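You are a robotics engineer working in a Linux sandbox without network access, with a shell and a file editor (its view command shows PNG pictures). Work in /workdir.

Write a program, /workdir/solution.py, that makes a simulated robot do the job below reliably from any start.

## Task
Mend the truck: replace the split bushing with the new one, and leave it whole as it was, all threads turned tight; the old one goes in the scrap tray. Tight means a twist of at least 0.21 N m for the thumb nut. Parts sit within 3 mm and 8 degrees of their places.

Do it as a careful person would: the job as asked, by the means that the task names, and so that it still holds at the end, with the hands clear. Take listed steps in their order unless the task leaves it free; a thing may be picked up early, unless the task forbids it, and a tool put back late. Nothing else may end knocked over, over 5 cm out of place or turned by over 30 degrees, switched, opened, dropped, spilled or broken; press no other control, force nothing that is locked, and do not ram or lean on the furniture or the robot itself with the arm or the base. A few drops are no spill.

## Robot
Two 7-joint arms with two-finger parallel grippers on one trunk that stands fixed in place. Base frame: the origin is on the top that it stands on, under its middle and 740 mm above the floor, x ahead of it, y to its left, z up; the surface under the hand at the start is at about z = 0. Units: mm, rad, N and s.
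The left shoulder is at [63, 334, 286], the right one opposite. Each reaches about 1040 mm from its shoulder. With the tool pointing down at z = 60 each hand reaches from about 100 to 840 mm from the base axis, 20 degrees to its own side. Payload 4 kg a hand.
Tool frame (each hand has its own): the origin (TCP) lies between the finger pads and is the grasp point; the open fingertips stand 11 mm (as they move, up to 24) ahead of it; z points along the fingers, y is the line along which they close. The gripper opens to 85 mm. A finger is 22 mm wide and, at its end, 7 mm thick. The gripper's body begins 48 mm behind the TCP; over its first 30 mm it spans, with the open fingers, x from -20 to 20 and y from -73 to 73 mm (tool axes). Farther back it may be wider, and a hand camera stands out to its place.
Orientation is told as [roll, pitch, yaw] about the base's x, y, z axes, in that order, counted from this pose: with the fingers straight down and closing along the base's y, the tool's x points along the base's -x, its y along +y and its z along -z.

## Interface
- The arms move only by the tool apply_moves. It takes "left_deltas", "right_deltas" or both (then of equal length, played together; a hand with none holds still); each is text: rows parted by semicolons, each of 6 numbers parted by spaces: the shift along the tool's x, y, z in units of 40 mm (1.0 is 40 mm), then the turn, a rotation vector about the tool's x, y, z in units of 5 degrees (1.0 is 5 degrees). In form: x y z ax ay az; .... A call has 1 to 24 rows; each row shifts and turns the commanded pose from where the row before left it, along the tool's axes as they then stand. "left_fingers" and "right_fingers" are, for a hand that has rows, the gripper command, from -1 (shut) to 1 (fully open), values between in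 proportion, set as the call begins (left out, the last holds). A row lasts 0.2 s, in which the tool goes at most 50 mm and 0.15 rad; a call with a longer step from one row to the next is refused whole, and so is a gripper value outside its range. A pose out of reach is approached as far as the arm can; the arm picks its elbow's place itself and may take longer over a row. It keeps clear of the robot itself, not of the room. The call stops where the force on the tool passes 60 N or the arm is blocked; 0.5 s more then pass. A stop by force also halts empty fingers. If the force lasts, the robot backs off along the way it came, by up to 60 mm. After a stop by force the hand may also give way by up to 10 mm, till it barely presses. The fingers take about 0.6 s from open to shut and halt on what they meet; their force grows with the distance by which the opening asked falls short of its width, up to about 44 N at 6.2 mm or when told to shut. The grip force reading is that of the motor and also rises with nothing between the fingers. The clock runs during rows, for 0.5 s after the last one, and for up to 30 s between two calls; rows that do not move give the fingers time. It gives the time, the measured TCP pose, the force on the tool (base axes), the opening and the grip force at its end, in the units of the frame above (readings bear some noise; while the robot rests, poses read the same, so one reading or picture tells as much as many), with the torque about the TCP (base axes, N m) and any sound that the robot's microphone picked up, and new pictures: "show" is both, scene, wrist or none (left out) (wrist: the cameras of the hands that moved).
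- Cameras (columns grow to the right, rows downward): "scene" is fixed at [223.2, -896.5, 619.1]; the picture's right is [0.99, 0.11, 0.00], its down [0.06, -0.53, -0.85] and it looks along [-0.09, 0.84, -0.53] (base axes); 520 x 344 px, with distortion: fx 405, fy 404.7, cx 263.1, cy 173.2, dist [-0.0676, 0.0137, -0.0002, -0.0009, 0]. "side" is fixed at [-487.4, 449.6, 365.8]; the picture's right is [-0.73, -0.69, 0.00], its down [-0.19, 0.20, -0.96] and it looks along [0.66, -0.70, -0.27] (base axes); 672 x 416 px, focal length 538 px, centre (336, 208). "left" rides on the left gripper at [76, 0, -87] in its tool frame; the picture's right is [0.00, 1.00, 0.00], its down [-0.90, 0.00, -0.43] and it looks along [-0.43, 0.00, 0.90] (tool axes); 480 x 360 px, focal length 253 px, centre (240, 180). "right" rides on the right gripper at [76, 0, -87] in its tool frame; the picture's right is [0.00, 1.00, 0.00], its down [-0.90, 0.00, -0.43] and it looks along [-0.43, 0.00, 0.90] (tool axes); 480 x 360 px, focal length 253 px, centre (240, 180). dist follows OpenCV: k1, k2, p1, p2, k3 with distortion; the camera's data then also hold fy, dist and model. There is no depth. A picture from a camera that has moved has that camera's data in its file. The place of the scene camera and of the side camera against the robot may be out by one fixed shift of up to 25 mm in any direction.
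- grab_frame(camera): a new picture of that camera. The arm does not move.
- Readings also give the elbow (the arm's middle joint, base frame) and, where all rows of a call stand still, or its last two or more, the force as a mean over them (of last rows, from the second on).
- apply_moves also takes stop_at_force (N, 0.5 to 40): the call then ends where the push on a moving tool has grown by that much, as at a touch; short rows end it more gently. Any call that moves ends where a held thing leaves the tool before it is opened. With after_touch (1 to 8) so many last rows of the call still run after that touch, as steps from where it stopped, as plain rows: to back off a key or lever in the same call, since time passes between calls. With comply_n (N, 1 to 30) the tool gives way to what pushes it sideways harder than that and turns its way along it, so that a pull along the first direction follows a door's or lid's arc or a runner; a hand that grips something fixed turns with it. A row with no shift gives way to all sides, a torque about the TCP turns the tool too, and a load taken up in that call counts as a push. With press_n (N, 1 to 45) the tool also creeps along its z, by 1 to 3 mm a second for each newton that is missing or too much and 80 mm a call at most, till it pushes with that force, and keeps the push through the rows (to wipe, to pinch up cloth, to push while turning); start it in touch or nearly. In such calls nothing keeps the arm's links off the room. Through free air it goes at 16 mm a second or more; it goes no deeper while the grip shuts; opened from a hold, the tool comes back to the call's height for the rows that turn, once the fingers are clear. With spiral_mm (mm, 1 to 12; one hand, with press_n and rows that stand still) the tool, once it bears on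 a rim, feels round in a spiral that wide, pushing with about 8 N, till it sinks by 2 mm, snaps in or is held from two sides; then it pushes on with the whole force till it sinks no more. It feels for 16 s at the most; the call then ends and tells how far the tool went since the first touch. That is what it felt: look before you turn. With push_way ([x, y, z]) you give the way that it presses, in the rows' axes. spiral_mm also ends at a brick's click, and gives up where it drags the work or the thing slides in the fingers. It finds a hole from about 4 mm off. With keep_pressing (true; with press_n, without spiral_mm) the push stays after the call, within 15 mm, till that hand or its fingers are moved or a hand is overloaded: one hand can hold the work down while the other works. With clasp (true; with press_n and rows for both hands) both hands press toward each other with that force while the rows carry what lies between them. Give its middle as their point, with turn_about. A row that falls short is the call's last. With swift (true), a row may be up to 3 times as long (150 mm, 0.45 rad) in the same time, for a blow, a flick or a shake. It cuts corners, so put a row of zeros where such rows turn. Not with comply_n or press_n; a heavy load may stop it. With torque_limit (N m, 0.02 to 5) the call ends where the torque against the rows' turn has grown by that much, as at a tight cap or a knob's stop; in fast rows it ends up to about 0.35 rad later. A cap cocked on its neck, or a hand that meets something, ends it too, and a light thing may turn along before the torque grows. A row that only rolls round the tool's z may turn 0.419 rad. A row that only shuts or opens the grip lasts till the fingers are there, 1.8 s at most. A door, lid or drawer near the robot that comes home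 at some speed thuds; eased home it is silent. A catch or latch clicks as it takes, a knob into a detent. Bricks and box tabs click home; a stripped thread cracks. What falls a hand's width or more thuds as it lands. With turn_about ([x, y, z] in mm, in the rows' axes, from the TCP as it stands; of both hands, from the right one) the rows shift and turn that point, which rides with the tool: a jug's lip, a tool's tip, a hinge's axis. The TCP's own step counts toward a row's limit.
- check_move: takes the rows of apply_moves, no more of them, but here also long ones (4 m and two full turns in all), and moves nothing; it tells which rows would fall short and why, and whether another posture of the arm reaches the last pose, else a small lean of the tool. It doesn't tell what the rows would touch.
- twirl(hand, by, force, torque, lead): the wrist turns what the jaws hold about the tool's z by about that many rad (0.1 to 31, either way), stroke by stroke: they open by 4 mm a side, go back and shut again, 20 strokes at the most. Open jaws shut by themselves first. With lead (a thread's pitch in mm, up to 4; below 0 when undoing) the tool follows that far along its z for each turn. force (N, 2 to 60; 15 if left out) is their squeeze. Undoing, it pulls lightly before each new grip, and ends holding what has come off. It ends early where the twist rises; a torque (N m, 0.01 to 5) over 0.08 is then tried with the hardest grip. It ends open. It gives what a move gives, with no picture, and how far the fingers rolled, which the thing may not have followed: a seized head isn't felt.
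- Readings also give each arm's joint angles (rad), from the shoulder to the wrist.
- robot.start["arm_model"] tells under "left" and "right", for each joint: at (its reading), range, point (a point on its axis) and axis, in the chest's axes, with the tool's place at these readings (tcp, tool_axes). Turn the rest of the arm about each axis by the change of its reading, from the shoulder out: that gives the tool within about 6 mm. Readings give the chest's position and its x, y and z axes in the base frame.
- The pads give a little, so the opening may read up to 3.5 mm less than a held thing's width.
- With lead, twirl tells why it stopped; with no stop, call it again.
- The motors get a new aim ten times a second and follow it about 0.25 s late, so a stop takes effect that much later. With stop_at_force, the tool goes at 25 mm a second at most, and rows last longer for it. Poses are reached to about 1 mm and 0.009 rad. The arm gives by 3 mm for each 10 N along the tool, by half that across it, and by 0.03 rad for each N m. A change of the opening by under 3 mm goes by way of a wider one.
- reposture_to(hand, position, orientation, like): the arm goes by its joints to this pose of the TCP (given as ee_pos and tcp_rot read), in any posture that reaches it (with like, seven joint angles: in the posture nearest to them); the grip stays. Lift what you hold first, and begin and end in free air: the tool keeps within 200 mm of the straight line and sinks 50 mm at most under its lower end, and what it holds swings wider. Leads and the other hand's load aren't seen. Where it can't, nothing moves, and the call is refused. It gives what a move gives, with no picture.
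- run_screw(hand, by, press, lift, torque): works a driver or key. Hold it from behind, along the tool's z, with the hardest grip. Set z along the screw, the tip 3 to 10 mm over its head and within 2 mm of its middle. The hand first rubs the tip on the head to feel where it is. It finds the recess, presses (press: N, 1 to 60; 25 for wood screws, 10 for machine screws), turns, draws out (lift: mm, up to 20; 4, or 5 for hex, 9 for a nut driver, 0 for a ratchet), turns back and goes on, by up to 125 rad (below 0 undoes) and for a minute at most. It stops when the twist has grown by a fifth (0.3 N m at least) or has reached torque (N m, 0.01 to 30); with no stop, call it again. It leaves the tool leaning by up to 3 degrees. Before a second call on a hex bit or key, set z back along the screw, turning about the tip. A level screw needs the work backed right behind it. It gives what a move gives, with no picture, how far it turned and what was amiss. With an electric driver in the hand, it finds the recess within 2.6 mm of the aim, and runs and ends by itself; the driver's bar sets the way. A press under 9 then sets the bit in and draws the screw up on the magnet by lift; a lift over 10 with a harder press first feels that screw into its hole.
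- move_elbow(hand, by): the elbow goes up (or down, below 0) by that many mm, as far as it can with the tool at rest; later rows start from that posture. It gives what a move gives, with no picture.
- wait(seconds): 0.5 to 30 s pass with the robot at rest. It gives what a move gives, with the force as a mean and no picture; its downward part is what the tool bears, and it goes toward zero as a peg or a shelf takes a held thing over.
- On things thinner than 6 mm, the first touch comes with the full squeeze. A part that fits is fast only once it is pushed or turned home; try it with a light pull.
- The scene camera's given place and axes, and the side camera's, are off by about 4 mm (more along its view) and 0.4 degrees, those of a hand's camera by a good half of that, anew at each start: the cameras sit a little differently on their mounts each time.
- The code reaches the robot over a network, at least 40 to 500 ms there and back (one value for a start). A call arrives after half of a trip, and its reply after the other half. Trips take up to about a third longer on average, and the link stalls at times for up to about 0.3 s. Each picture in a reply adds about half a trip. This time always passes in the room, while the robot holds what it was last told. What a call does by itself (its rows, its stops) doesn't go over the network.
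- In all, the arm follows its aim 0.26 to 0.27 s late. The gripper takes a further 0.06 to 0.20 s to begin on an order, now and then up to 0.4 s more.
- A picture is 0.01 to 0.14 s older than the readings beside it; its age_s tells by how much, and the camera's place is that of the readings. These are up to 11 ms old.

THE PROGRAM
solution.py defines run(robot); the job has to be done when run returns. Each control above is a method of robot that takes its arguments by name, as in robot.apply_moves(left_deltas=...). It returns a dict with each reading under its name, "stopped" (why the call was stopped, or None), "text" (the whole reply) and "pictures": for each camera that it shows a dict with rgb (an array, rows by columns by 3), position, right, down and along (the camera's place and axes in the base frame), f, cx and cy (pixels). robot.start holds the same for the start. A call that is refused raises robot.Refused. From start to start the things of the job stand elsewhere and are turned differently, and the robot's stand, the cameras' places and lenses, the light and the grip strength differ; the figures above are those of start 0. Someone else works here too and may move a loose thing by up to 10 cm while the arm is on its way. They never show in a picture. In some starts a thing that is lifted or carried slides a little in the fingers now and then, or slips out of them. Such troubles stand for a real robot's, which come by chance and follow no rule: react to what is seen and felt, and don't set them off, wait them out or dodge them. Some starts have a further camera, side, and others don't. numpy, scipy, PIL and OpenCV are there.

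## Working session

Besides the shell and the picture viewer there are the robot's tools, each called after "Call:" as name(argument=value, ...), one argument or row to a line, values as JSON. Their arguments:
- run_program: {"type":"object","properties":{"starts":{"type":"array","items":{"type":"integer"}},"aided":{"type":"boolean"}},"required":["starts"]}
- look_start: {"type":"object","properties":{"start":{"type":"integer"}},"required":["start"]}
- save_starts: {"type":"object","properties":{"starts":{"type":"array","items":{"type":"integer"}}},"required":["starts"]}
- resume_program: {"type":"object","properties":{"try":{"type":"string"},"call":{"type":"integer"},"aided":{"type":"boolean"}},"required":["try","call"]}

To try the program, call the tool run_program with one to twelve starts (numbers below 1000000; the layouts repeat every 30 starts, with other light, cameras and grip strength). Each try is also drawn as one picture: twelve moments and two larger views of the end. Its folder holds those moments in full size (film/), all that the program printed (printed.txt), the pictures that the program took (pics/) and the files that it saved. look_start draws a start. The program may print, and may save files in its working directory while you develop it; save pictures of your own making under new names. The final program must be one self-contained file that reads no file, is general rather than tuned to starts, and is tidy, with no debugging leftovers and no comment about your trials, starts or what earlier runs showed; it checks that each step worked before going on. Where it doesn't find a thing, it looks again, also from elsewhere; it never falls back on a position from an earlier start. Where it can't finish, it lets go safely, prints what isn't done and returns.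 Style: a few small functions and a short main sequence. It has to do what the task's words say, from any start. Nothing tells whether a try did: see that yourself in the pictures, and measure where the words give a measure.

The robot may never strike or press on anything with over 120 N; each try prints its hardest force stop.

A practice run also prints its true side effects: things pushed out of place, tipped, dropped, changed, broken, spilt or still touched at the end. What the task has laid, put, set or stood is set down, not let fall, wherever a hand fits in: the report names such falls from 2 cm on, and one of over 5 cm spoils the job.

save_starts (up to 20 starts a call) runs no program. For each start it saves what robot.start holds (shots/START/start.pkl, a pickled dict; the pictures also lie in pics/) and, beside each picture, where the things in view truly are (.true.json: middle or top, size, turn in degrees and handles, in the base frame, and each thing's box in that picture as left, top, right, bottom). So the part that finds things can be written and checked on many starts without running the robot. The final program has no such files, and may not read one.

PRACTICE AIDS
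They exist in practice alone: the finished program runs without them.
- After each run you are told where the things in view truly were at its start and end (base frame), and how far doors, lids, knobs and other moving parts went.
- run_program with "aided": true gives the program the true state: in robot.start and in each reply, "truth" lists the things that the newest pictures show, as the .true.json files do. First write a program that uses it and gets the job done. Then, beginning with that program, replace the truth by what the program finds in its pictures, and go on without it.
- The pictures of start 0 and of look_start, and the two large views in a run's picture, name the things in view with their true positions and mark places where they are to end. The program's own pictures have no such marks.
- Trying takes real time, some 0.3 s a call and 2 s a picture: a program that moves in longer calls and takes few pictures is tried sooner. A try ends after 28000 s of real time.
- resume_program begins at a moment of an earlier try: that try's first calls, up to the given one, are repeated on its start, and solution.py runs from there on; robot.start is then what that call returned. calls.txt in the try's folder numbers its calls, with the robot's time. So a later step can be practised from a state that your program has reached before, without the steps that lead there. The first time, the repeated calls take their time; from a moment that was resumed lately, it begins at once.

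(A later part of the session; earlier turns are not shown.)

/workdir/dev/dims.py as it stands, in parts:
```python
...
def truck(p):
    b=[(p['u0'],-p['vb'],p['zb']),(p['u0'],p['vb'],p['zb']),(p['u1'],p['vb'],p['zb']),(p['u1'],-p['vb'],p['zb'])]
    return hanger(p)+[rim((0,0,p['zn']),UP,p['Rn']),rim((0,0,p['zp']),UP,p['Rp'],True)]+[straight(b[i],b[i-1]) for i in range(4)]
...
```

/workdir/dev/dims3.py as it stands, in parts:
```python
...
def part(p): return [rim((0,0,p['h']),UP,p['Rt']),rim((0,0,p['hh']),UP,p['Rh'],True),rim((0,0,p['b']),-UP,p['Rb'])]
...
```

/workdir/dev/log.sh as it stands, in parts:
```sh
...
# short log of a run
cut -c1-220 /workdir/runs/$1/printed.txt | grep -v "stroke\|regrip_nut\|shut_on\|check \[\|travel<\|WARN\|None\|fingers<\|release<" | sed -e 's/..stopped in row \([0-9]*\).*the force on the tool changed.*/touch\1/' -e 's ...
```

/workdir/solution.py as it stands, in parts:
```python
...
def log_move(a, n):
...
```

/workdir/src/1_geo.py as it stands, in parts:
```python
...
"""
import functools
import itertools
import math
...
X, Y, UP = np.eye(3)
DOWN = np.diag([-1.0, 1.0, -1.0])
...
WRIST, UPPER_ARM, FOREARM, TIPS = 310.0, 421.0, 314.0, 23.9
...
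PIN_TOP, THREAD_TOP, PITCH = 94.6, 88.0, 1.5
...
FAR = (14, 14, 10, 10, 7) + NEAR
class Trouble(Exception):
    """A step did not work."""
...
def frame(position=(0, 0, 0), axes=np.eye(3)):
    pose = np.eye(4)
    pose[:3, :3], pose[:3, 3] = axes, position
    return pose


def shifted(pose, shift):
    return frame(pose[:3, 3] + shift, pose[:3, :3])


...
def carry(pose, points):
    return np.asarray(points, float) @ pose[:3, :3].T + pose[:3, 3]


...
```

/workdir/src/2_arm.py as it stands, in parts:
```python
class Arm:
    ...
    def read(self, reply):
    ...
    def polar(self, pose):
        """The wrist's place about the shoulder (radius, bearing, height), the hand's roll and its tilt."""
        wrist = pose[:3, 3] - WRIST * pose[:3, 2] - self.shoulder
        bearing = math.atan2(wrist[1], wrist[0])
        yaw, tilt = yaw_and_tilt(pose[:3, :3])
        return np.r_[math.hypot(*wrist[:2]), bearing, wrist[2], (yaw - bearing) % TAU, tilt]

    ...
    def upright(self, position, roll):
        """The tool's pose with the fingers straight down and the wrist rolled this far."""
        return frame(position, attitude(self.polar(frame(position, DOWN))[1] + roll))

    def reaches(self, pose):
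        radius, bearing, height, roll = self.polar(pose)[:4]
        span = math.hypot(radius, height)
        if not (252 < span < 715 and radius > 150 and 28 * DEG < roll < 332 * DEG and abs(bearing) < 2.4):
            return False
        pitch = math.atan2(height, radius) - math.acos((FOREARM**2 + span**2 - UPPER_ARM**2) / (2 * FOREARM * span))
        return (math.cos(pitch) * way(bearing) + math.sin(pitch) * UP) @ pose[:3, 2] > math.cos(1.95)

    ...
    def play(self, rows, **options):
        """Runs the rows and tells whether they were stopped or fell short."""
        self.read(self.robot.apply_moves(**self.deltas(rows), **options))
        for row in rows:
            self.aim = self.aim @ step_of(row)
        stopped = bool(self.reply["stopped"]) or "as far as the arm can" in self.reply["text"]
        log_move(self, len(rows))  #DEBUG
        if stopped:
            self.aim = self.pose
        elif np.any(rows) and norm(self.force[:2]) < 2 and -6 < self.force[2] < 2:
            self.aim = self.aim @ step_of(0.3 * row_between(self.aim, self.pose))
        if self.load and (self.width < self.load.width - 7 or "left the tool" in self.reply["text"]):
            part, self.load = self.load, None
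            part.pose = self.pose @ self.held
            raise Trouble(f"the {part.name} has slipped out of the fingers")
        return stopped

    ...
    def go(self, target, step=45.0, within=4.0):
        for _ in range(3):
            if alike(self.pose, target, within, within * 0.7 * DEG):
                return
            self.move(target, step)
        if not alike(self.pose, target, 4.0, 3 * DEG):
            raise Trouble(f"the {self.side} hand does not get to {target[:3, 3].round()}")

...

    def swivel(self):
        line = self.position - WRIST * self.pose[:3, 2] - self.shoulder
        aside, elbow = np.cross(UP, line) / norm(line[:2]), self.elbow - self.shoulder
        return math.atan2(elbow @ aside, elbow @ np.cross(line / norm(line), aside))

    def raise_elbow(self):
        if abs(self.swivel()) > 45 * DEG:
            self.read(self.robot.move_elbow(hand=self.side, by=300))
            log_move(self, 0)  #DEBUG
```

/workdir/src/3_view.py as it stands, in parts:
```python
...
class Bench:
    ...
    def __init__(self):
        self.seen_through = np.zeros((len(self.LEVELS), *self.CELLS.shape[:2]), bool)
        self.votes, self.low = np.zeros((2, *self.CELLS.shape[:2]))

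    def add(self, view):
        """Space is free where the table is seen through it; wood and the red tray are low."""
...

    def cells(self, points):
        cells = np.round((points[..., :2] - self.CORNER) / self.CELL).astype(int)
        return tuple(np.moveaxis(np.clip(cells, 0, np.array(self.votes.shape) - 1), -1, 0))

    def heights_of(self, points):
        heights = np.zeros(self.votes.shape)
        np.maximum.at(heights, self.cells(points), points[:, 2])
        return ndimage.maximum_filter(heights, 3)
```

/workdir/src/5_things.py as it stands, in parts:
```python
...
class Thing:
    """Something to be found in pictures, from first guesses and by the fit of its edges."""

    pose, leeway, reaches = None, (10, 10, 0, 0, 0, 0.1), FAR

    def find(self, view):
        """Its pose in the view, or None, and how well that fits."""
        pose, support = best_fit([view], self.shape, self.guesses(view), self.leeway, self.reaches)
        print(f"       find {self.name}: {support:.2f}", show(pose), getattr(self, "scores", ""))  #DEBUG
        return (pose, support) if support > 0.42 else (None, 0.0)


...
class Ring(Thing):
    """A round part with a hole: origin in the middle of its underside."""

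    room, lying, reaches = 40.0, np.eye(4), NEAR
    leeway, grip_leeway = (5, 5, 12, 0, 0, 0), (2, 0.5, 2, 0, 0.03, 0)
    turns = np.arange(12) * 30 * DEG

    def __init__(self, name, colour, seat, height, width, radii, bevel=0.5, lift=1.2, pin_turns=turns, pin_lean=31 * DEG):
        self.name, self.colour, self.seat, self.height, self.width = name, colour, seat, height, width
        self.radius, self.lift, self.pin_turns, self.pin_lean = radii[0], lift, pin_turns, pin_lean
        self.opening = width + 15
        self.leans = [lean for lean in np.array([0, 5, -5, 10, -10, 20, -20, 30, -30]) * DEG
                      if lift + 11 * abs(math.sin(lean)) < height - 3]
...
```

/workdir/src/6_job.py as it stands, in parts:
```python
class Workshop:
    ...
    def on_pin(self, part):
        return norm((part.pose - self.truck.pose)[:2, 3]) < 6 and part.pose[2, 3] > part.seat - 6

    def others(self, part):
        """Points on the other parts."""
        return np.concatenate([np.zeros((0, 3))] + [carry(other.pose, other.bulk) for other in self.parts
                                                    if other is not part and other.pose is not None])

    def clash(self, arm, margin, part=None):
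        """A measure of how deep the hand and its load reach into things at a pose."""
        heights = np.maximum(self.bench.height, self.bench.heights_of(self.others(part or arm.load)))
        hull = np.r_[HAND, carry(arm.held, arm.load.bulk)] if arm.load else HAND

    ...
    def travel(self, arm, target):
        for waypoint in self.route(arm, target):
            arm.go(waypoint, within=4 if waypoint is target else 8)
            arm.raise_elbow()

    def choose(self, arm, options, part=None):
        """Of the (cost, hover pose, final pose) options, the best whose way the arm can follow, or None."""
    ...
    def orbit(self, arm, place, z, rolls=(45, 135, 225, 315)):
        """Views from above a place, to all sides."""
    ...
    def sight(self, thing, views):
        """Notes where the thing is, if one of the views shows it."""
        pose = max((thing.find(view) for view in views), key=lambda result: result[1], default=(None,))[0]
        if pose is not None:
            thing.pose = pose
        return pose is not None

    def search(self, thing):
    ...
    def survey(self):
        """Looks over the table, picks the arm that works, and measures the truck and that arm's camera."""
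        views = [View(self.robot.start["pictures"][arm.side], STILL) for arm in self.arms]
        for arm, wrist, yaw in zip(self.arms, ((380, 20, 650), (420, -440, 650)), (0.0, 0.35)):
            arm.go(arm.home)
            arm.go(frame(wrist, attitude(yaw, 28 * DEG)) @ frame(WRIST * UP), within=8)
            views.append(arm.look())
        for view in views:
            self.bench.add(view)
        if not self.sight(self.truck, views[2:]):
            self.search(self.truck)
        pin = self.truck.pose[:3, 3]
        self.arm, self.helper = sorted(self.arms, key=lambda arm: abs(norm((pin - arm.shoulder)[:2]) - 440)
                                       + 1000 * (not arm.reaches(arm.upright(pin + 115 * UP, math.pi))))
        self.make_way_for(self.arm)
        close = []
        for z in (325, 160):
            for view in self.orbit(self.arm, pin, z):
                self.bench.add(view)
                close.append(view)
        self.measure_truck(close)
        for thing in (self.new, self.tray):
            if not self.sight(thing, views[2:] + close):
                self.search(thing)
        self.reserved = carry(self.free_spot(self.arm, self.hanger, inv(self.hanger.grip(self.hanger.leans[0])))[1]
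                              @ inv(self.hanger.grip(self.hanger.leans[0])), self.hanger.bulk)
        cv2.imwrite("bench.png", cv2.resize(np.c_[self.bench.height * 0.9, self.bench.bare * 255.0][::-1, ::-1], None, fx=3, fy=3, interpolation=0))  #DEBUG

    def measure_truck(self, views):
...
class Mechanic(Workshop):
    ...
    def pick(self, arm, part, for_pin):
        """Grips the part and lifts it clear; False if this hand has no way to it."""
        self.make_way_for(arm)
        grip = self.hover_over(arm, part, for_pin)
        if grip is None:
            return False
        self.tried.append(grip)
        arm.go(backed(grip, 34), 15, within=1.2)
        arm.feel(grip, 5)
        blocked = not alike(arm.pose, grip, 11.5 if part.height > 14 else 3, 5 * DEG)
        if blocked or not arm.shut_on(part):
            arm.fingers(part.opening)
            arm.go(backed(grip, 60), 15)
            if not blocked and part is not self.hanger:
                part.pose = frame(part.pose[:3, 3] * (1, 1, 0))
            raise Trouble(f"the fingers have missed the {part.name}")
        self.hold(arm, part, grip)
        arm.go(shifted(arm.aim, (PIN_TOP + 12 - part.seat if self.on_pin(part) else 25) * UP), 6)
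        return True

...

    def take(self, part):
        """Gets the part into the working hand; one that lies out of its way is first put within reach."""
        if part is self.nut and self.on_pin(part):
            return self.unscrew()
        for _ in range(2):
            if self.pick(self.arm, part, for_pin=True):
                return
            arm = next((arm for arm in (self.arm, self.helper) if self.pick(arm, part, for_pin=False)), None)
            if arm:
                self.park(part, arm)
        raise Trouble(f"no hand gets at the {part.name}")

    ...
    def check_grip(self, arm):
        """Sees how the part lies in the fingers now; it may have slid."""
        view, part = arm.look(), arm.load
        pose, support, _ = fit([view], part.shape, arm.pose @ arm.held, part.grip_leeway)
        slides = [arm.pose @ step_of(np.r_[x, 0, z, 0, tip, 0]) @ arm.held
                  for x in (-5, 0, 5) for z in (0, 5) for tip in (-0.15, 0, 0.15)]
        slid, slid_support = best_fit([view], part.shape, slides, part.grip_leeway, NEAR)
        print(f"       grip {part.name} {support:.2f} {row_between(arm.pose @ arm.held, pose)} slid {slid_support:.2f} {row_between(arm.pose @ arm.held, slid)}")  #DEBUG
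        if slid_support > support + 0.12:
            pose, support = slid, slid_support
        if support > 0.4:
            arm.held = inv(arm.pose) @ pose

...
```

Call:
run_program(
  starts=[53],
  aided=true,
)

```text
start 53: the program crashed; ended at 64 s after 25 calls; force stops 0; side effects: none; picture: runs/017_start53/film.png
truly, at the start (base frame, mm): new bushing middle [379.0, -547.0, 8.0], turned -90.0 degrees; wheel hanger middle [363.0, -414.0, 67.0], turned -45.0 degrees; cone bushing middle [346.0, -431.0, 67.0], turned -45.0 degrees; thick washer middle [346.0, -431.0, 76.0], turned -45.0 degrees; thumb nut middle [346.0, -431.0, 87.0], turned -45.0 degrees; split bushing middle [346.0, -431.0, 48.0], turned -45.0 degrees; truck scrap top [99.0, -212.0, 4.0], turned -45.0 degrees; leaflet middle [600.0, -295.0, 133.0], turned -33.0 degrees; sun stick middle [332.0, 35.0, 9.0], turned -134.0 degrees; peg board middle [608.0, -665.0, 11.0], turned -45.0 degrees
truly, at the end (base frame, mm): new bushing middle [379.0, -547.0, 8.0], turned -90.0 degrees; wheel hanger middle [363.0, -414.0, 67.0], turned -45.0 degrees; cone bushing middle [346.0, -431.0, 67.0], turned -45.0 degrees; thick washer middle [346.0, -431.0, 76.0], turned -45.0 degrees; thumb nut middle [346.0, -431.0, 87.0], turned -45.0 degrees; split bushing middle [346.0, -431.0, 48.0], turned -45.0 degrees; truck scrap top [99.0, -212.0, 4.0], turned -45.0 degrees; scrap tray middle [99.0, -212.0, 14.0], turned -45.0 degrees; leaflet middle [599.0, -290.0, 133.0], turned -34.0 degrees; sun stick middle [332.0, 35.0, 9.0], turned -134.0 degrees
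419.4 -652.3  280.2] e[-0.6 -0.3  0.2] y90.0 t20.1 F[-0.4  0.7  0.7] Tz0.01 w85.2 sw18 j[3, 21, 49, 95, -1, 57, -48]  
like [-31.  18.   0.  94.   0.  68. -59.]
: [0.5, 0.0, 0.6]
right_torque: [-0.05, 0.01, 0.0]
right_width: 85.2
right_gripper_force: 0.0
right_joint angles: [-0.347, 0.309, 0.267, 1.648, 0.244, 1.011, -1.087]
right_elbow: [182.3, -378.6, 684.6]
chest position: [0.0, -0.1, 285.8]
chest axes: [[1.0, 0.0, 0.0], [0.0, 1.0, 0.0], [0.0, 0.0, 1.0]]
  52.1                      r  0 [ 419.7 -652.3  279.9] e[-0.1 -0.2 -0.2] y90.0 t20.0 F[0.5 0.  0.6] Tz0.0 w85.2 sw5 j[-20, 18, 15, 94, 14, 58, -62]  
  53.6                      r  4 [ 420.9 -650.3  160.1] e[0.9 1.7 0.1] y90.1 t20.0 F[0.1 0.9 0.5] Tz0.0 w85.2 sw7 j[-19, 27, 17, 106, 15, 38, -68]  
  59.3                      r 24 [ 162.8 -121.3  172.5] e[ 1.1 -0.  -1.1] y169.9 t20.8 F[0.2 0.8 0.3] Tz-0.04 w85.2 sw-2 j[66, 1, -25, 140, 32, 42, -127]  
  61.3                      r 10 [ 118.1 -160.5  187.5] e[ -2.1  39.5 -12.2] y-172.9 t26.0 F[0.8 0.6 0. ] Tz0.01 w85.2 sw21 j[42, -16, -58, 145, 19, 43, -107]  ['right hand out of reach, approached as far as the arm can: row 6 (row 6: joint 4 at its end (1 is at the shoulder); short by 10.0 ']
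  62.6                      r  3 [ 118.1 -162.8  188.8] e[ -1.9  37.2 -11.2] y-172.2 t25.9 F[-0.2  0.  -1. ] Tz0.0 w85.2 sw32 j[33, -23, -60, 145, 9, 41, -90]  ['right hand out of reach, approached as far as the arm can: row 1 (row 1: joint 4 at its end (1 is at the shoulder); short by 18.0 ']
  63.5                      r  3 [ 117.1 -165.4  190.5] e[-2.9 34.6 -9.5] y-171.0 t26.5 F[ 0.3 -0.4 -0.6] Tz0.03 w85.2 sw35 j[33, -24, -59, 145, 8, 41, -88]  ['right hand out of reach, approached as far as the arm can: row 1 (row 1: joint 4 at its end (1 is at the shoulder); short by 17.0 ']
Traceback (most recent call last):
  File "solution.py", line 1053, in run
    go((120, -200, 200), 200, 30)
    ~~^^^^^^^^^^^^^^^^^^^^^^^^^^^
  File "solution.py", line 1032, in go
    arm.go(frame(p, attitude(yaw * DEG, lean * DEG)))
    ~~~~~~^^^^^^^^^^^^^^^^^^^^^^^^^^^^^^^^^^^^^^^^^^^
  File "solution.py", line 235, in go
    raise Trouble(f"the {self.side} hand does not get to {target[:3, 3].round()}")
<run_path>.Trouble: the right hand does not get to [ 120. -200.  200.]
```

```bash
cd /workdir && grep -v "^right_\|^chest\|^:" runs/017_start53/printed.txt | sed -e 's/ Tz[-0-9.]* / /' -e 's/  */ /g' -e 's/e\[[^]]*\]//' | cut -c1-200 | head -50
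```

```text
like [ -30. 6. 0. 92. 0. 82. -150.]
4, -0.1, -0.8]
 2.3 r 0 [ 367.5 -508.8 349.2]  y-0.0 t0.1 F[ 0.4 -0.1 -0.8] w85.2 sw-0 j[-27, 6, 4, 92, 0, 82, -149] 
 4.0 r 5 [ 346.1 -429.5 325.9]  y30.0 t0.0 F[ 0.3 -0.2 0.8] w85.2 sw-1 j[-21, 0, -2, 103, 0, 77, -131] 
 9.2 r 22 [ 346.3 -431.1 325. ]  y-160.0 t0.2 F[ 0.6 -0.3 0.2] w85.2 sw-1 j[-20, 0, 0, 104, 0, 77, 40] 
 12.7 r 14 [ 345.9 -431.1 324.5]  y-60.1 t0.2 F[0.4 0.7 0.2] w85.2 sw-1 j[-19, -1, 1, 104, 0, 76, 140] 
like [-19. -0. 0. 104. 0. 77. 139.]
e: [-0.4, 0.7, -0.4]
 13.8 r 0 [ 346.1 -431.3 324.4]  y-60.2 t0.2 F[-0.4 0.7 -0.4] w85.2 sw-1 j[-19, -1, 1, 104, 0, 76, 140] 
 15.6 r 5 [ 345.1 -431.5 160.6]  y-60.2 t0.2 F[ 0. -0.7 -0.3] w85.2 sw-1 j[-19, 12, 1, 125, 0, 43, 140] 
 21.1 r 24 [ 346. -431.1 160.2]  y101.3 t0.3 F[0. 0.1 0.1] w85.2 sw9 j[10, 13, 36, 126, -11, 44, -46] 
 23.0 r 6 [ 345.6 -431. 160.4]  y60.3 t0.1 F[0. 0.1 0.4] w85.2 sw11 j[17, 14, 44, 126, -14, 45, -84] 
 24.4 r 3 [ 345.6 -429.5 228.2]  y60.3 t0.2 F[ 0.3 -0.7 -0.7] w85.2 sw4 j[22, 5, 46, 118, -4, 58, -94] 
like [ -19. 5. 0. 117. 0. 58. -101.]
ce: [-0.5, -0.2, 1.5]
 27.4 r 0 [ 346.1 -430.3 229.2]  y59.8 t0.1 F[-0.5 -0.2 1.5] w85.2 sw-0 j[-17, 5, 3, 117, 0, 58, -100] 
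 29.5 r 7 [ 298.5 -199. 230.4]  y90.1 t0.3 F[-0.3 0.2 0.7] w85.2 sw-2 j[10, 2, -20, 120, 1, 58, -119] 
 31.0 r 4 [ 299.4 -199.7 128.4]  y90.1 t0.3 F[1.6 1. 0. ] w85.2 sw-7 j[9, 14, -22, 132, 9, 35, -128] 
 32.9 r 5 [ 301.6 -201.9 300.5]  y90.1 t0.2 F[-0.1 -0.3 -1.5] w85.2 sw1 j[4, -3, -22, 111, -1, 72, -116] 
 37.3 r 18 [ 335.2 -442.8 300.5]  y-135.1 t10.3 F[1.1 0.3 0. ] w85.2 sw-2 j[-16, -3, 17, 111, -10, 69, 80] 
 39.0 r 5 [ 333.9 -442.6 158.8]  y-135.0 t9.9 F[-0.1 0. 0.3] w85.2 sw3 j[-18, 10, 17, 129, -19, 41, 94] 
 40.6 r 4 [ 335.2 -442.1 278.4]  y-135.0 t9.9 F[-0.2 -0.3 -0.8] w85.2 sw-2 j[-15, -2, 17, 115, -10, 65, 81] 
 42.7 r 7 [ 561. -503. 280.9]  y-89.9 t9.9 F[ 0. -0.9 0.5] w85.2 sw6 j[-19, 34, 11, 64, -15, 86, 120] 
like [-24. 35. 0. 64. 0. 81. 114.]
 [-0.3, 0.4, -0.5]
 44.4 r 0 [ 560.2 -503.3 280. ]  y-90.0 t9.8 F[-0.3 0.4 -0.5] w85.2 sw-5 j[-27, 34, -4, 65, -7, 85, 114] 
 49.7 r 23 [ 419.4 -652.3 280.2]  y90.0 t20.1 F[-0.4 0.7 0.7] w85.2 sw18 j[3, 21, 49, 95, -1, 57, -48] 
like [-31. 18. 0. 94. 0. 68. -59.]
 52.1 r 0 [ 419.7 -652.3 279.9]  y90.0 t20.0 F[0.5 0. 0.6] w85.2 sw5 j[-20, 18, 15, 94, 14, 58, -62] 
 53.6 r 4 [ 420.9 -650.3 160.1]  y90.1 t20.0 F[0.1 0.9 0.5] w85.2 sw7 j[-19, 27, 17, 106, 15, 38, -68] 
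 59.3 r 24 [ 162.8 -121.3 172.5]  y169.9 t20.8 F[0.2 0.8 0.3] w85.2 sw-2 j[66, 1, -25, 140, 32, 42, -127] 
 61.3 r 10 [ 118.1 -160.5 187.5]  y-172.9 t26.0 F[0.8 0.6 0. ] w85.2 sw21 j[42, -16, -58, 145, 19, 43, -107] ['right hand out of reach, approached as far as the arm can: row 6 (row 6: joint 4 at its e
 62.6 r 3 [ 118.1 -162.8 188.8]  y-172.2 t25.9 F[-0.2 0. -1. ] w85.2 sw32 j[33, -23, -60, 145, 9, 41, -90] ['right hand out of reach, approached as far as the arm can: row 1 (row 1: joint 4 at its end
 63.5 r 3 [ 117.1 -165.4 190.5]  y-171.0 t26.5 F[ 0.3 -0.4 -0.6] w85.2 sw35 j[33, -24, -59, 145, 8, 41, -88] ['right hand out of reach, approached as far as the arm can: row 1 (row 1: joint 4 at its e
Traceback (most recent call last):
 File "solution.py", line 1053, in run
 go((120, -200, 200), 200, 30)
 ~~^^^^^^^^^^^^^^^^^^^^^^^^^^^
 File "solution.py", line 1032, in go
 arm.go(frame(p, attitude(yaw * DEG, lean * DEG)))
 ~~~~~~^^^^^^^^^^^^^^^^^^^^^^^^^^^^^^^^^^^^^^^^^^^
 File "solution.py", line 235, in go
 raise Trouble(f"the {self.side} hand does not get to {target[:3, 3].round()}")
<run_path>.Trouble: the right hand does not get to [ 120. -200. 200.]
```

```bash
cd /workdir && python3 - <<'EOF'
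def sub(p, a, b):
    s=open(p).read(); assert s.count(a)==1, (p, a, s.count(a)); open(p,'w').write(s.replace(a,b))
p='src/2_arm.py'
s=open(p).read()
i=s.index("    def swivel(self):")
s=s[:i]+'''    def swivel(self):  #DEBUG
        line = self.position - WRIST * self.pose[:3, 2] - self.shoulder  #DEBUG
        aside, elbow = np.cross(UP, line) / norm(line[:2]), self.elbow - self.shoulder  #DEBUG
        return math.atan2(elbow @ aside, elbow @ np.cross(line / norm(line), aside))  #DEBUG

    def settle(self):
        """Brings the elbow back over the line from shoulder to wrist, where it has drifted aside."""
        if abs(self.joints[2]) < 0.6:
            return
        radius, bearing, height, roll = self.polar(self.aim)[:4]
        upper, fore = arm_pitches(radius, height)
        mirror = -1 if self.side == "left" else 1
        like = [mirror * bearing, math.pi / 2 - upper, 0, upper - fore, 0, math.pi / 2 + fore, mirror * (roll - math.pi)]
        angles = Rotation.from_matrix(self.aim[:3, :3] @ DOWN).as_euler("xyz")
        with contextlib.suppress(self.robot.Refused):
            self.read(self.robot.reposture_to(hand=self.side, position=self.aim[:3, 3].tolist(), orientation=angles.tolist(), like=like))
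            log_move(self, 0)  #DEBUG
'''
open(p,'w').write(s)
sub(p,'''        pitch = math.atan2(height, radius) - math.acos((FOREARM**2 + span**2 - UPPER_ARM**2) / (2 * FOREARM * span))
''','''        pitch = arm_pitches(radius, height)[1]
''')
p='src/1_geo.py'
sub(p,"import functools\n","import contextlib\nimport functools\n")
open(p,'a').write('''

def arm_pitches(radius, height):
    """How far upper arm and forearm point above the level, for a wrist at this place from the shoulder."""
    span, pitch = math.hypot(radius, height), math.atan2(height, radius)
    upper, fore = (math.acos(np.clip((a**2 + span**2 - b**2) / (2 * a * span), -1, 1))
                   for a, b in ((UPPER_ARM, FOREARM), (FOREARM, UPPER_ARM)))
    return pitch + upper, pitch - fore
''')
p='src/3_view.py'
sub(p,'''        self.votes, self.low = np.zeros((2, *self.CELLS.shape[:2]))
''','''        self.votes, self.low = np.zeros((2, *self.CELLS.shape[:2]))
        self.height = self.bare = None
''')
sub(p,'''    def cells(self, points):''','''    def lower(self, pose, corner, opposite, height):
        """Notes that nothing unknown stands higher than this within a rectangle about the pose."""
        local = carry(inv(pose), np.insert(self.CELLS, 2, 0, axis=2))[..., :2]
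        inside = ((local > corner) & (local < opposite)).all(2)
        self.height[inside] = np.minimum(self.height[inside], height)

    def cells(self, points):''')
p='src/5_things.py'
sub(p,"grip_leeway = (5, 5, 12, 0, 0, 0), (2, 0.5, 2, 0, 0.03, 0)","grip_leeway = (5, 5, 12, 0, 0, 0), (2, 0.5, 0.5, 0, 0.02, 0)")
p='src/6_job.py'
sub(p,'''        """Points on the other parts."""
        return np.concatenate([np.zeros((0, 3))] + [carry(other.pose, other.bulk) for other in self.parts
                                                    if other is not part and other.pose is not None])

    def clash(self, arm, margin, part=None):
        """A measure of how deep the hand and its load reach into things at a pose."""
        heights = np.maximum(self.bench.height, self.bench.heights_of(self.others(part or arm.load)))
''','''        """Points on the other parts, but for the rings on the kingpin."""
        others = [other for other in self.parts if other is not part and other.pose is not None]
        return np.concatenate([np.zeros((0, 3))] + [carry(other.pose, other.bulk) for other in others
                                                    if other is self.hanger or not self.on_pin(other)])

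    def clash(self, arm, margin, part=None):
        """A measure of how deep the hand and its load reach into things at a pose."""
        points = self.others(part or arm.load)
        if margin and self.truck.pose is not None:
            points = np.r_[points, carry(self.truck.pose, self.nut.bulk + (PIN_TOP - self.nut.height) * UP)]
        heights = np.maximum(self.bench.height, self.bench.heights_of(points))
''')
sub(p,'''            arm.go(waypoint, within=4 if waypoint is target else 8)
            arm.raise_elbow()
''','''            arm.go(waypoint, within=4 if waypoint is target else 8)
            if waypoint is not target:
                arm.settle()
''')
sub(p,'''        close = []
        for z in (325, 160):
            for view in self.orbit(self.arm, pin, z):
                self.bench.add(view)
                close.append(view)
        self.measure_truck(close)
''','''        close = list(self.orbit(self.arm, pin, 325))
        for view in close:
            self.bench.add(view)
        self.sight(self.truck, close)
        self.measure_truck(close)
        self.bench.lower(self.truck.pose, (-55, -135), (105, 135), 30)
        close += self.orbit(self.arm, self.truck.pose[:3, 3], 160)
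        self.measure_truck(close)
''')
sub(p,'''        arm.raise_elbow()
        arm.go(arm.upright(carry''','''        if abs(arm.joints[2]) > 1.4:
            arm.go(shifted(arm.aim, 60 * UP), 15)
            arm.settle()
            arm.go(shifted(arm.aim, -30 * UP), 15, within=1.5)
        arm.go(arm.upright(carry''')
sub(p,"if slid_support > support + 0.12:","if slid_support > support + 0.25:")
sub(p,'''            part.pose = frame(part.pose[:3, 3] * (1, 1, 0))
            raise Trouble(f"the fingers''' .replace("            part.pose","                part.pose"),'''                part.pose = frame(part.pose[:3, 3] * (1, 1, 0))
            raise Trouble(f"the fingers''')
sub(p,'''    def take(self, part):
        """Gets the part into the working hand; one that lies out of its way is first put within reach."""
''','''    def take(self, part):
        """Gets the part into the working hand; one that lies out of its way is first put within reach."""
        if part.lost:
            self.search(part)
            part.lost = False
''')
sub('src/2_arm.py',"            part.pose = self.pose @ self.held\n","            part.pose, part.lost = self.pose @ self.held, True\n")
sub('src/5_things.py',"    pose, leeway, reaches = None, (10, 10, 0, 0, 0, 0.1), FAR","    pose, lost, leeway, reaches = None, False, (10, 10, 0, 0, 0, 0.1), FAR")
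sub(p,"np.c_[self.bench.height * 0.9, self.bench.bare * 255.0][::-1, ::-1]","np.c_[self.bench.height * 0.9, self.bench.bare * 255.0][::-1, ::-1].astype(np.uint8)")
EOF
cat src/*.py > solution.py && python3 -c "import solution"
```

```text
(no output)
```

Call:
run_program(
  starts=[36,82,33,34,37,38,42,44,46,49,50,58],
  aided=true,
)

```text
start 36: the program ran to its end; ended at 323 s after 234 calls; force stops 13, the hardest at 74 N; side effects: none; picture: runs/018_start36/film.png
truly, at the start (base frame, mm): new bushing middle [412.0, -555.0, 8.0], turned 170.0 degrees; wheel hanger middle [293.0, -344.0, 67.0], turned -45.0 degrees; cone bushing middle [276.0, -361.0, 67.0], turned -45.0 degrees; thick washer middle [276.0, -361.0, 76.0], turned -45.0 degrees; thumb nut middle [276.0, -361.0, 87.0], turned -45.0 degrees; split bushing middle [276.0, -361.0, 48.0], turned -45.0 degrees; truck scrap top [28.0, -141.0, 4.0], turned -45.0 degrees; leaflet middle [538.0, -54.0, 133.0], turned -46.0 degrees; peg board middle [537.0, -594.0, 11.0], turned -45.0 degrees; sun stick middle [262.0, 106.0, 9.0], turned -134.0 degrees
truly, at the end (base frame, mm): new bushing middle [412.0, -555.0, 8.0], turned 170.0 degrees; wheel hanger middle [293.0, -343.0, 66.0], turned -44.0 degrees; cone bushing middle [276.0, -360.0, 68.0], turned -44.0 degrees; thick washer middle [480.0, -440.0, 3.0], turned -29.0 degrees; thumb nut middle [260.0, -500.0, 8.0], turned 176.0 degrees; split bushing middle [276.0, -361.0, 48.0], turned -45.0 degrees; truck scrap top [28.0, -141.0, 4.0], turned -45.0 degrees; scrap tray middle [28.0, -141.0, 14.0], turned -45.0 degrees; leaflet middle [538.0, -54.0, 133.0], turned -46.0 degrees; sun stick middle [262.0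, 106.0, 9.0], turned -134.0 degrees
 312.7 travel<hover_over    r  4 [ -17.5 -121.5   86.6] e[ 0.1 -0.6  0.9] y60.0 t10.1 F[ 0.3  1.1 -0.6] Tz0.0 w38.7 sw1 j[106, 19, 7, 138, -17, 31, 155]  ['stops so far: 13, the hardest at 74 N']
 313.4 fingers<hover_over   r  1 [ -17.5 -121.6   86.5] e[ 0.1 -0.5  0.5] y60.0 t10.0 F[ 0.  -0.4  0.3] Tz0.0 w38.7 sw1 j[106, 19, 7, 138, -17, 31, 155]  ['stops so far: 13, the hardest at 74 N']
       look new[412, -555, 8]y170t0 hanger[293, -343, 66]y-44t3 cone[276, -360, 68]y-44t3 washer[480, -440, 3]y-29t0 nut[260, -500, 8]y176t0 split[276, -361, 48]y-45t1
       find cone bushing: 0.53 [  70.8 -124.1    1. ] [0. 0. 0.] [0.31, 0.33]
       check [  81.7 -117.8   27.4] [-180.  -30. -150.] every row is in reach
       chosen of 21, cost 112
 315.5 travel<hover_over    r  6 [ -17.6 -122.   296.3] e[-0.  -0.9  0.3] y60.0 t10.0 F[0.  0.5 1. ] Tz0.03 w38.7 sw-2 j[106, -5, 5, 114, -6, 78, 140]  ['stops so far: 13, the hardest at 74 N']
 317.3 travel<hover_over    r  6 [ 107.4 -102.5  295.3] e[-0.2  0.3 -0.7] y29.8 t30.2 F[-0.9 -0.2 -0.4] Tz-0.01 w38.7 sw6 j[86, 10, 32, 107, -17, 93, 160]  ['stops so far: 13, the hardest at 74 N']
 319.1 travel<hover_over    r  6 [ 107.7 -103.6   79.9] e[ 0.1 -0.8  0.5] y29.8 t30.1 F[-0.2  0.5  0.4] Tz0.02 w38.7 sw5 j[66, 34, 10, 124, -23, 53, 172]  ['stops so far: 13, the hardest at 74 N']
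 319.9 fingers<hover_over   r  1 [ 107.7 -103.6   80.2] e[ 0.  -0.6  0.7] y29.9 t30.1 F[-0.1  0.1  0.7] Tz0.01 w38.7 sw4 j[66, 33, 10, 124, -23, 53, 172]  ['stops so far: 13, the hardest at 74 N']
       look new[412, -555, 8]y170t0 hanger[293, -343, 66]y-44t3 cone[276, -360, 68]y-44t3 washer[480, -440, 3]y-29t0 nut[260, -500, 8]y176t0 split[276, -361, 48]y-45t1
       find cone bushing: 0.59 [  26.7 -203.9   -2.6] [0. 0. 0.] [0.32]
the cone bushing does not stay where it was seen
Stopped: the cone bushing could not be put in its place. Not done: take off the cone bushing; take off the wheel hanger; scrap the split bushing; mount the new bushing; mount the wheel hanger; mount the cone bushing; mount the thick washer; screw on the thumb nut; check the finished truck.
 321.1 withdraw             l  2 [458.6 -30.3 376.6] e[-0.2 -1.2  0.5] y-0.0 t0.3 F[ 0.5  0.6 -0.5] Tz0.02 w85.1 sw2 j[43, 33, 1, 49, -1, 99, 138]  ['stops so far: 13, the hardest at 74 N']
 322.6 withdraw             r  5 [ 107.6 -102.6  239. ] e[-0.1  0.4 -1. ] y29.9 t30.0 F[ 0.2 -0.3 -0.1] Tz-0.03 w38.7 sw-1 j[61, 14, 2, 113, -14, 81, 157]  ['stops so far: 13, the hardest at 74 N']

start 82: the program ran to its end; ended at 688 s after 339 calls; force stops 0; side effects: none; picture: runs/018_start82/film.png
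truly, at the start (base frame, mm): new bushing middle [211.0, -436.0, 18.0], turned 8.0 degrees; wheel hanger middle [164.0, -150.0, 67.0], turned -90.0 degrees; cone bushing middle [140.0, -150.0, 67.0], turned -90.0 degrees; thick washer middle [140.0, -150.0, 76.0], turned -90.0 degrees; thumb nut middle [140.0, -150.0, 87.0], turned -90.0 degrees; split bushing middle [140.0, -150.0, 48.0], turned -90.0 degrees; truck scrap top [120.0, 180.0, 4.0], turned -90.0 degrees; leaflet middle [489.0, -159.0, 133.0], turned -93.0 degrees; peg board middle [196.0, -502.0, 11.0], turned -99.0 degrees; sun stick middle [460.0, 190.0, 9.0], turned -179.0 degrees
truly, at the end (base frame, mm): new bushing middle [140.0, -149.0, 47.0], turned 8.0 degrees; wheel hanger middle [164.0, -150.0, 67.0], turned -91.0 degrees; cone bushing middle [140.0, -150.0, 67.0], turned -90.0 degrees; thick washer middle [140.0, -150.0, 76.0], turned 179.0 degrees; thumb nut middle [140.0, -150.0, 87.0], turned -16.0 degrees; split bushing middle [116.0, 184.0, 12.0], turned 23.0 degrees; truck scrap top [120.0, 180.0, 4.0], turned -90.0 degrees; leaflet middle [489.0, -159.0, 133.0], turned -93.0 degrees; peg board middle [196.0, -502.0, 11.0], turned -99.0 degrees; scrap tray middle [120.0, 180.0, 14.0], turned -90.0 degrees
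  110. ] e[0. 0. 0.] y-159.4 t0.2 F[-0.2  0.4  0.3] Tz0.0 w55.5 sw-12 j[94, 37, 21, 95, -16, 50, -87]  
 666.9 release<screw_on     l  5 [ 139.4 -149.5  169.7] e[ 0.3  0.5 -0.3] y-159.4 t0.2 F[-0.1  0.5 -0.7] Tz0.02 w55.5 sw-12 j[95, 32, 23, 91, -14, 59, -89]  
== check the finished truck
       check [ 139.7 -150.1  155. ] [180.    0.   54.4] every row is in reach
 669.5 travel<orbit         l  6 [ 139.8 -149.8  169.9] e[ 0.1  0.3 -0. ] y-125.6 t0.2 F[-0.6 -0.6 -0.2] Tz0.04 w55.5 sw-17 j[100, 33, 31, 91, -19, 60, -118]  
 670.8 travel<orbit         l  2 [ 139.9 -150.1  154.4] e[ 0.2 -0.  -0.6] y-125.7 t0.2 F[ 0.6  0.5 -0.7] Tz0.0 w55.5 sw-17 j[100, 34, 30, 93, -19, 58, -118]  
       look new[140, -149, 47]y8t0 hanger[164, -150, 67]y-91t0 cone[140, -150, 67]y-90t0 washer[140, -150, 76]y179t0 nut[140, -150, 87]y-16t0 split[116, 184, 12]y23t0
       check [ 139.7 -150.1  155. ] [180.    0.  -35.6] every row is in reach
 675.1 travel<orbit         l 12 [ 139.7 -150.   155. ] e[0.  0.1 0. ] y144.4 t0.2 F[-0.8  0.2 -0.3] Tz0.01 w55.5 sw-3 j[85, 32, 7, 92, -5, 56, -41]  
       look new[140, -149, 47]y8t0 hanger[164, -150, 67]y-91t0 cone[140, -150, 67]y-90t0 washer[140, -150, 76]y179t0 nut[140, -150, 87]y-16t0 split[116, 184, 12]y23t0
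       check [ 139.7 -150.1  155. ] [-180.     0.  -125.6] every row is in reach
 679.5 travel<orbit         l 12 [ 139.6 -150.4  154.8] e[-0.1 -0.3 -0.2] y54.5 t0.1 F[-0.1  0.3 -0.2] Tz0.02 w55.5 sw10 j[70, 34, -16, 91, 10, 56, 36]  
       look new[140, -149, 47]y8t0 hanger[164, -150, 67]y-91t0 cone[140, -150, 67]y-90t0 washer[140, -150, 76]y179t0 nut[140, -150, 87]y-16t0 split[116, 184, 12]y23t0
       check [ 139.7 -150.1  155. ] [180.    0.  144.4] every row is in reach
 683.9 travel<orbit         l 12 [ 139.9 -150.4  154.7] e[ 0.2 -0.3 -0.3] y-35.3 t0.2 F[-0.3  0.1  0.8] Tz-0.02 w55.5 sw27 j[56, 39, -40, 91, 28, 61, 111]  
       look new[140, -149, 47]y8t0 hanger[164, -150, 67]y-91t0 cone[140, -150, 67]y-90t0 washer[140, -150, 76]y179t0 nut[140, -150, 87]y-16t0 split[116, 184, 12]y23t0
       inspect thumb nut 0.72 [-0.4   0.05 -1.04  0.    0.    0.  ]
       inspect wheel hanger 0.69 [ 0.94  0.25 -1.4  -0.   -0.03 -0.01]
 686.2 withdraw             l  3 [ 139.8 -150.   240. ] e[0.1 0.2 0. ] y-35.3 t0.3 F[ 1.  -0.6 -0.2] Tz0.01 w55.5 sw26 j[55, 33, -43, 83, 23, 73, 116]  
 687.6 withdraw             r  2 [ 368.9 -506.3  358.2] e[-0.4  0.3  0.1] y-0.0 t0.1 F[ 0.  -0.7  0.6] Tz-0.01 w85.1 sw4 j[-3, 6, 31, 92, -3, 83, -146]

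start 33: the program ran to its end; ended at 902 s after 766 calls; force stops 0; side effects: truck hanger on the floor; picture: runs/018_start33/film.png
truly, at the start (base frame, mm): new bushing middle [422.0, -604.0, 18.0], turned 107.0 degrees; wheel hanger middle [293.0, -344.0, 67.0], turned -45.0 degrees; cone bushing middle [276.0, -361.0, 67.0], turned -45.0 degrees; thick washer middle [276.0, -361.0, 76.0], turned -45.0 degrees; thumb nut middle [276.0, -361.0, 87.0], turned -45.0 degrees; split bushing middle [276.0, -361.0, 48.0], turned -45.0 degrees; truck scrap top [28.0, -141.0, 4.0], turned -45.0 degrees; leaflet middle [453.0, -138.0, 133.0], turned -59.0 degrees; peg board middle [407.0, -597.0, 11.0], turned -44.0 degrees; sun stick middle [262.0, 106.0, 9.0], turned -134.0 degrees
truly, at the end (base frame, mm): new bushing middle [422.0, -604.0, 18.0], turned 107.0 degrees; wheel hanger middle [276.0, -362.0, -712.0], turned 127.0 degrees; cone bushing middle [161.0, -61.0, 6.0], turned 0.0 degrees; thick washer middle [480.0, -461.0, 3.0], turned -58.0 degrees; thumb nut middle [240.0, -140.0, 8.0], turned -94.0 degrees; split bushing middle [276.0, -361.0, 48.0], turned -45.0 degrees; truck scrap top [28.0, -141.0, 4.0], turned -45.0 degrees; leaflet middle [453.0, -138.0, 133.0], turned -59.0 degrees; peg board middle [407.0, -597.0, 11.0], turned -44.0 degrees; sun stick middle [262.0, 106.0, 9.0], turned -134.0 degrees
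] left hand would fall short: row 6, 7 (row 6: the arm would meet the other arm; short by 47.0 mm and 0.367 rad; no clear posture reaches the last pose from here;
       check [ 239.4 -242.5  330. ] [180.    0.   62.4] left hand would fall short: row 7, 8 (row 7: the arm would meet the other arm; short by 47.0 mm and 0.576 rad; no clear posture reaches the last pose from here;
       check [440. 330. 330.] [-180.    0. -135.] every row is in reach
 898.1 travel<orbit         l 12 [537.8  75.3 343. ] e[  97.8 -254.7   -6.9] y13.1 t0.7 F[ 0.4  0.8 -0.1] Tz0.02 w85.1 sw11 j[21, 34, -14, 54, 7, 93, 134]  ['the left forearm leant on something, up to 52 N', 'hardest press of base, trunk or arm so far: 46 N', 'stops so far: 16', 'stopped in row 6 (left hand): the arm was blocked (forearm on something outside); the commanded pose is now the measured one']
 899.0 travel<orbit         l  8 [534.2  77.4 343. ] e[  94.2 -252.6   -6.8] y13.3 t0.9 F[-0.3 -0.8 -0.2] Tz-0.02 w85.1 sw11 j[21, 33, -14, 55, 7, 93, 134]  ['the left forearm leant on something, up to 21 N', 'hardest press of base, trunk or arm so far: 46 N', 'stops so far: 17', 'stopped in row 2 (left hand): the arm was blocked; the commanded pose is now the measured one']
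 900.0 travel<orbit         l  8 [523.1  83.7 343.1] e[  83.1 -246.3   -6.7] y13.3 t1.4 F[0.7 0.8 1.7] Tz-0.01 w85.1 sw11 j[20, 32, -14, 58, 6, 92, 134]  ['the left forearm leant on something, up to 34 N', 'hardest press of base, trunk or arm so far: 46 N', 'stops so far: 18', 'stopped in row 2 (left hand): the arm was blocked (forearm on something outside); the commanded pose is now the measured one']
the left hand does not get to [440. 330. 350.]
Stopped: the wheel hanger could not be put in its place. Not done: take off the wheel hanger; scrap the split bushing; mount the new bushing; mount the wheel hanger; mount the cone bushing; mount the thick washer; screw on the thumb nut; check the finished truck.
 901.0 withdraw             l  2 [523.2  83.7 343.3] e[ 0.1 -0.   0.2] y13.3 t1.4 F[-0.2  0.  -0.3] Tz0.0 w85.1 sw12 j[20, 32, -14, 58, 6, 92, 134]  ['the left forearm leant on something, up to 7 N', 'hardest press of base, trunk or arm so far: 46 N', 'stops so far: 18']
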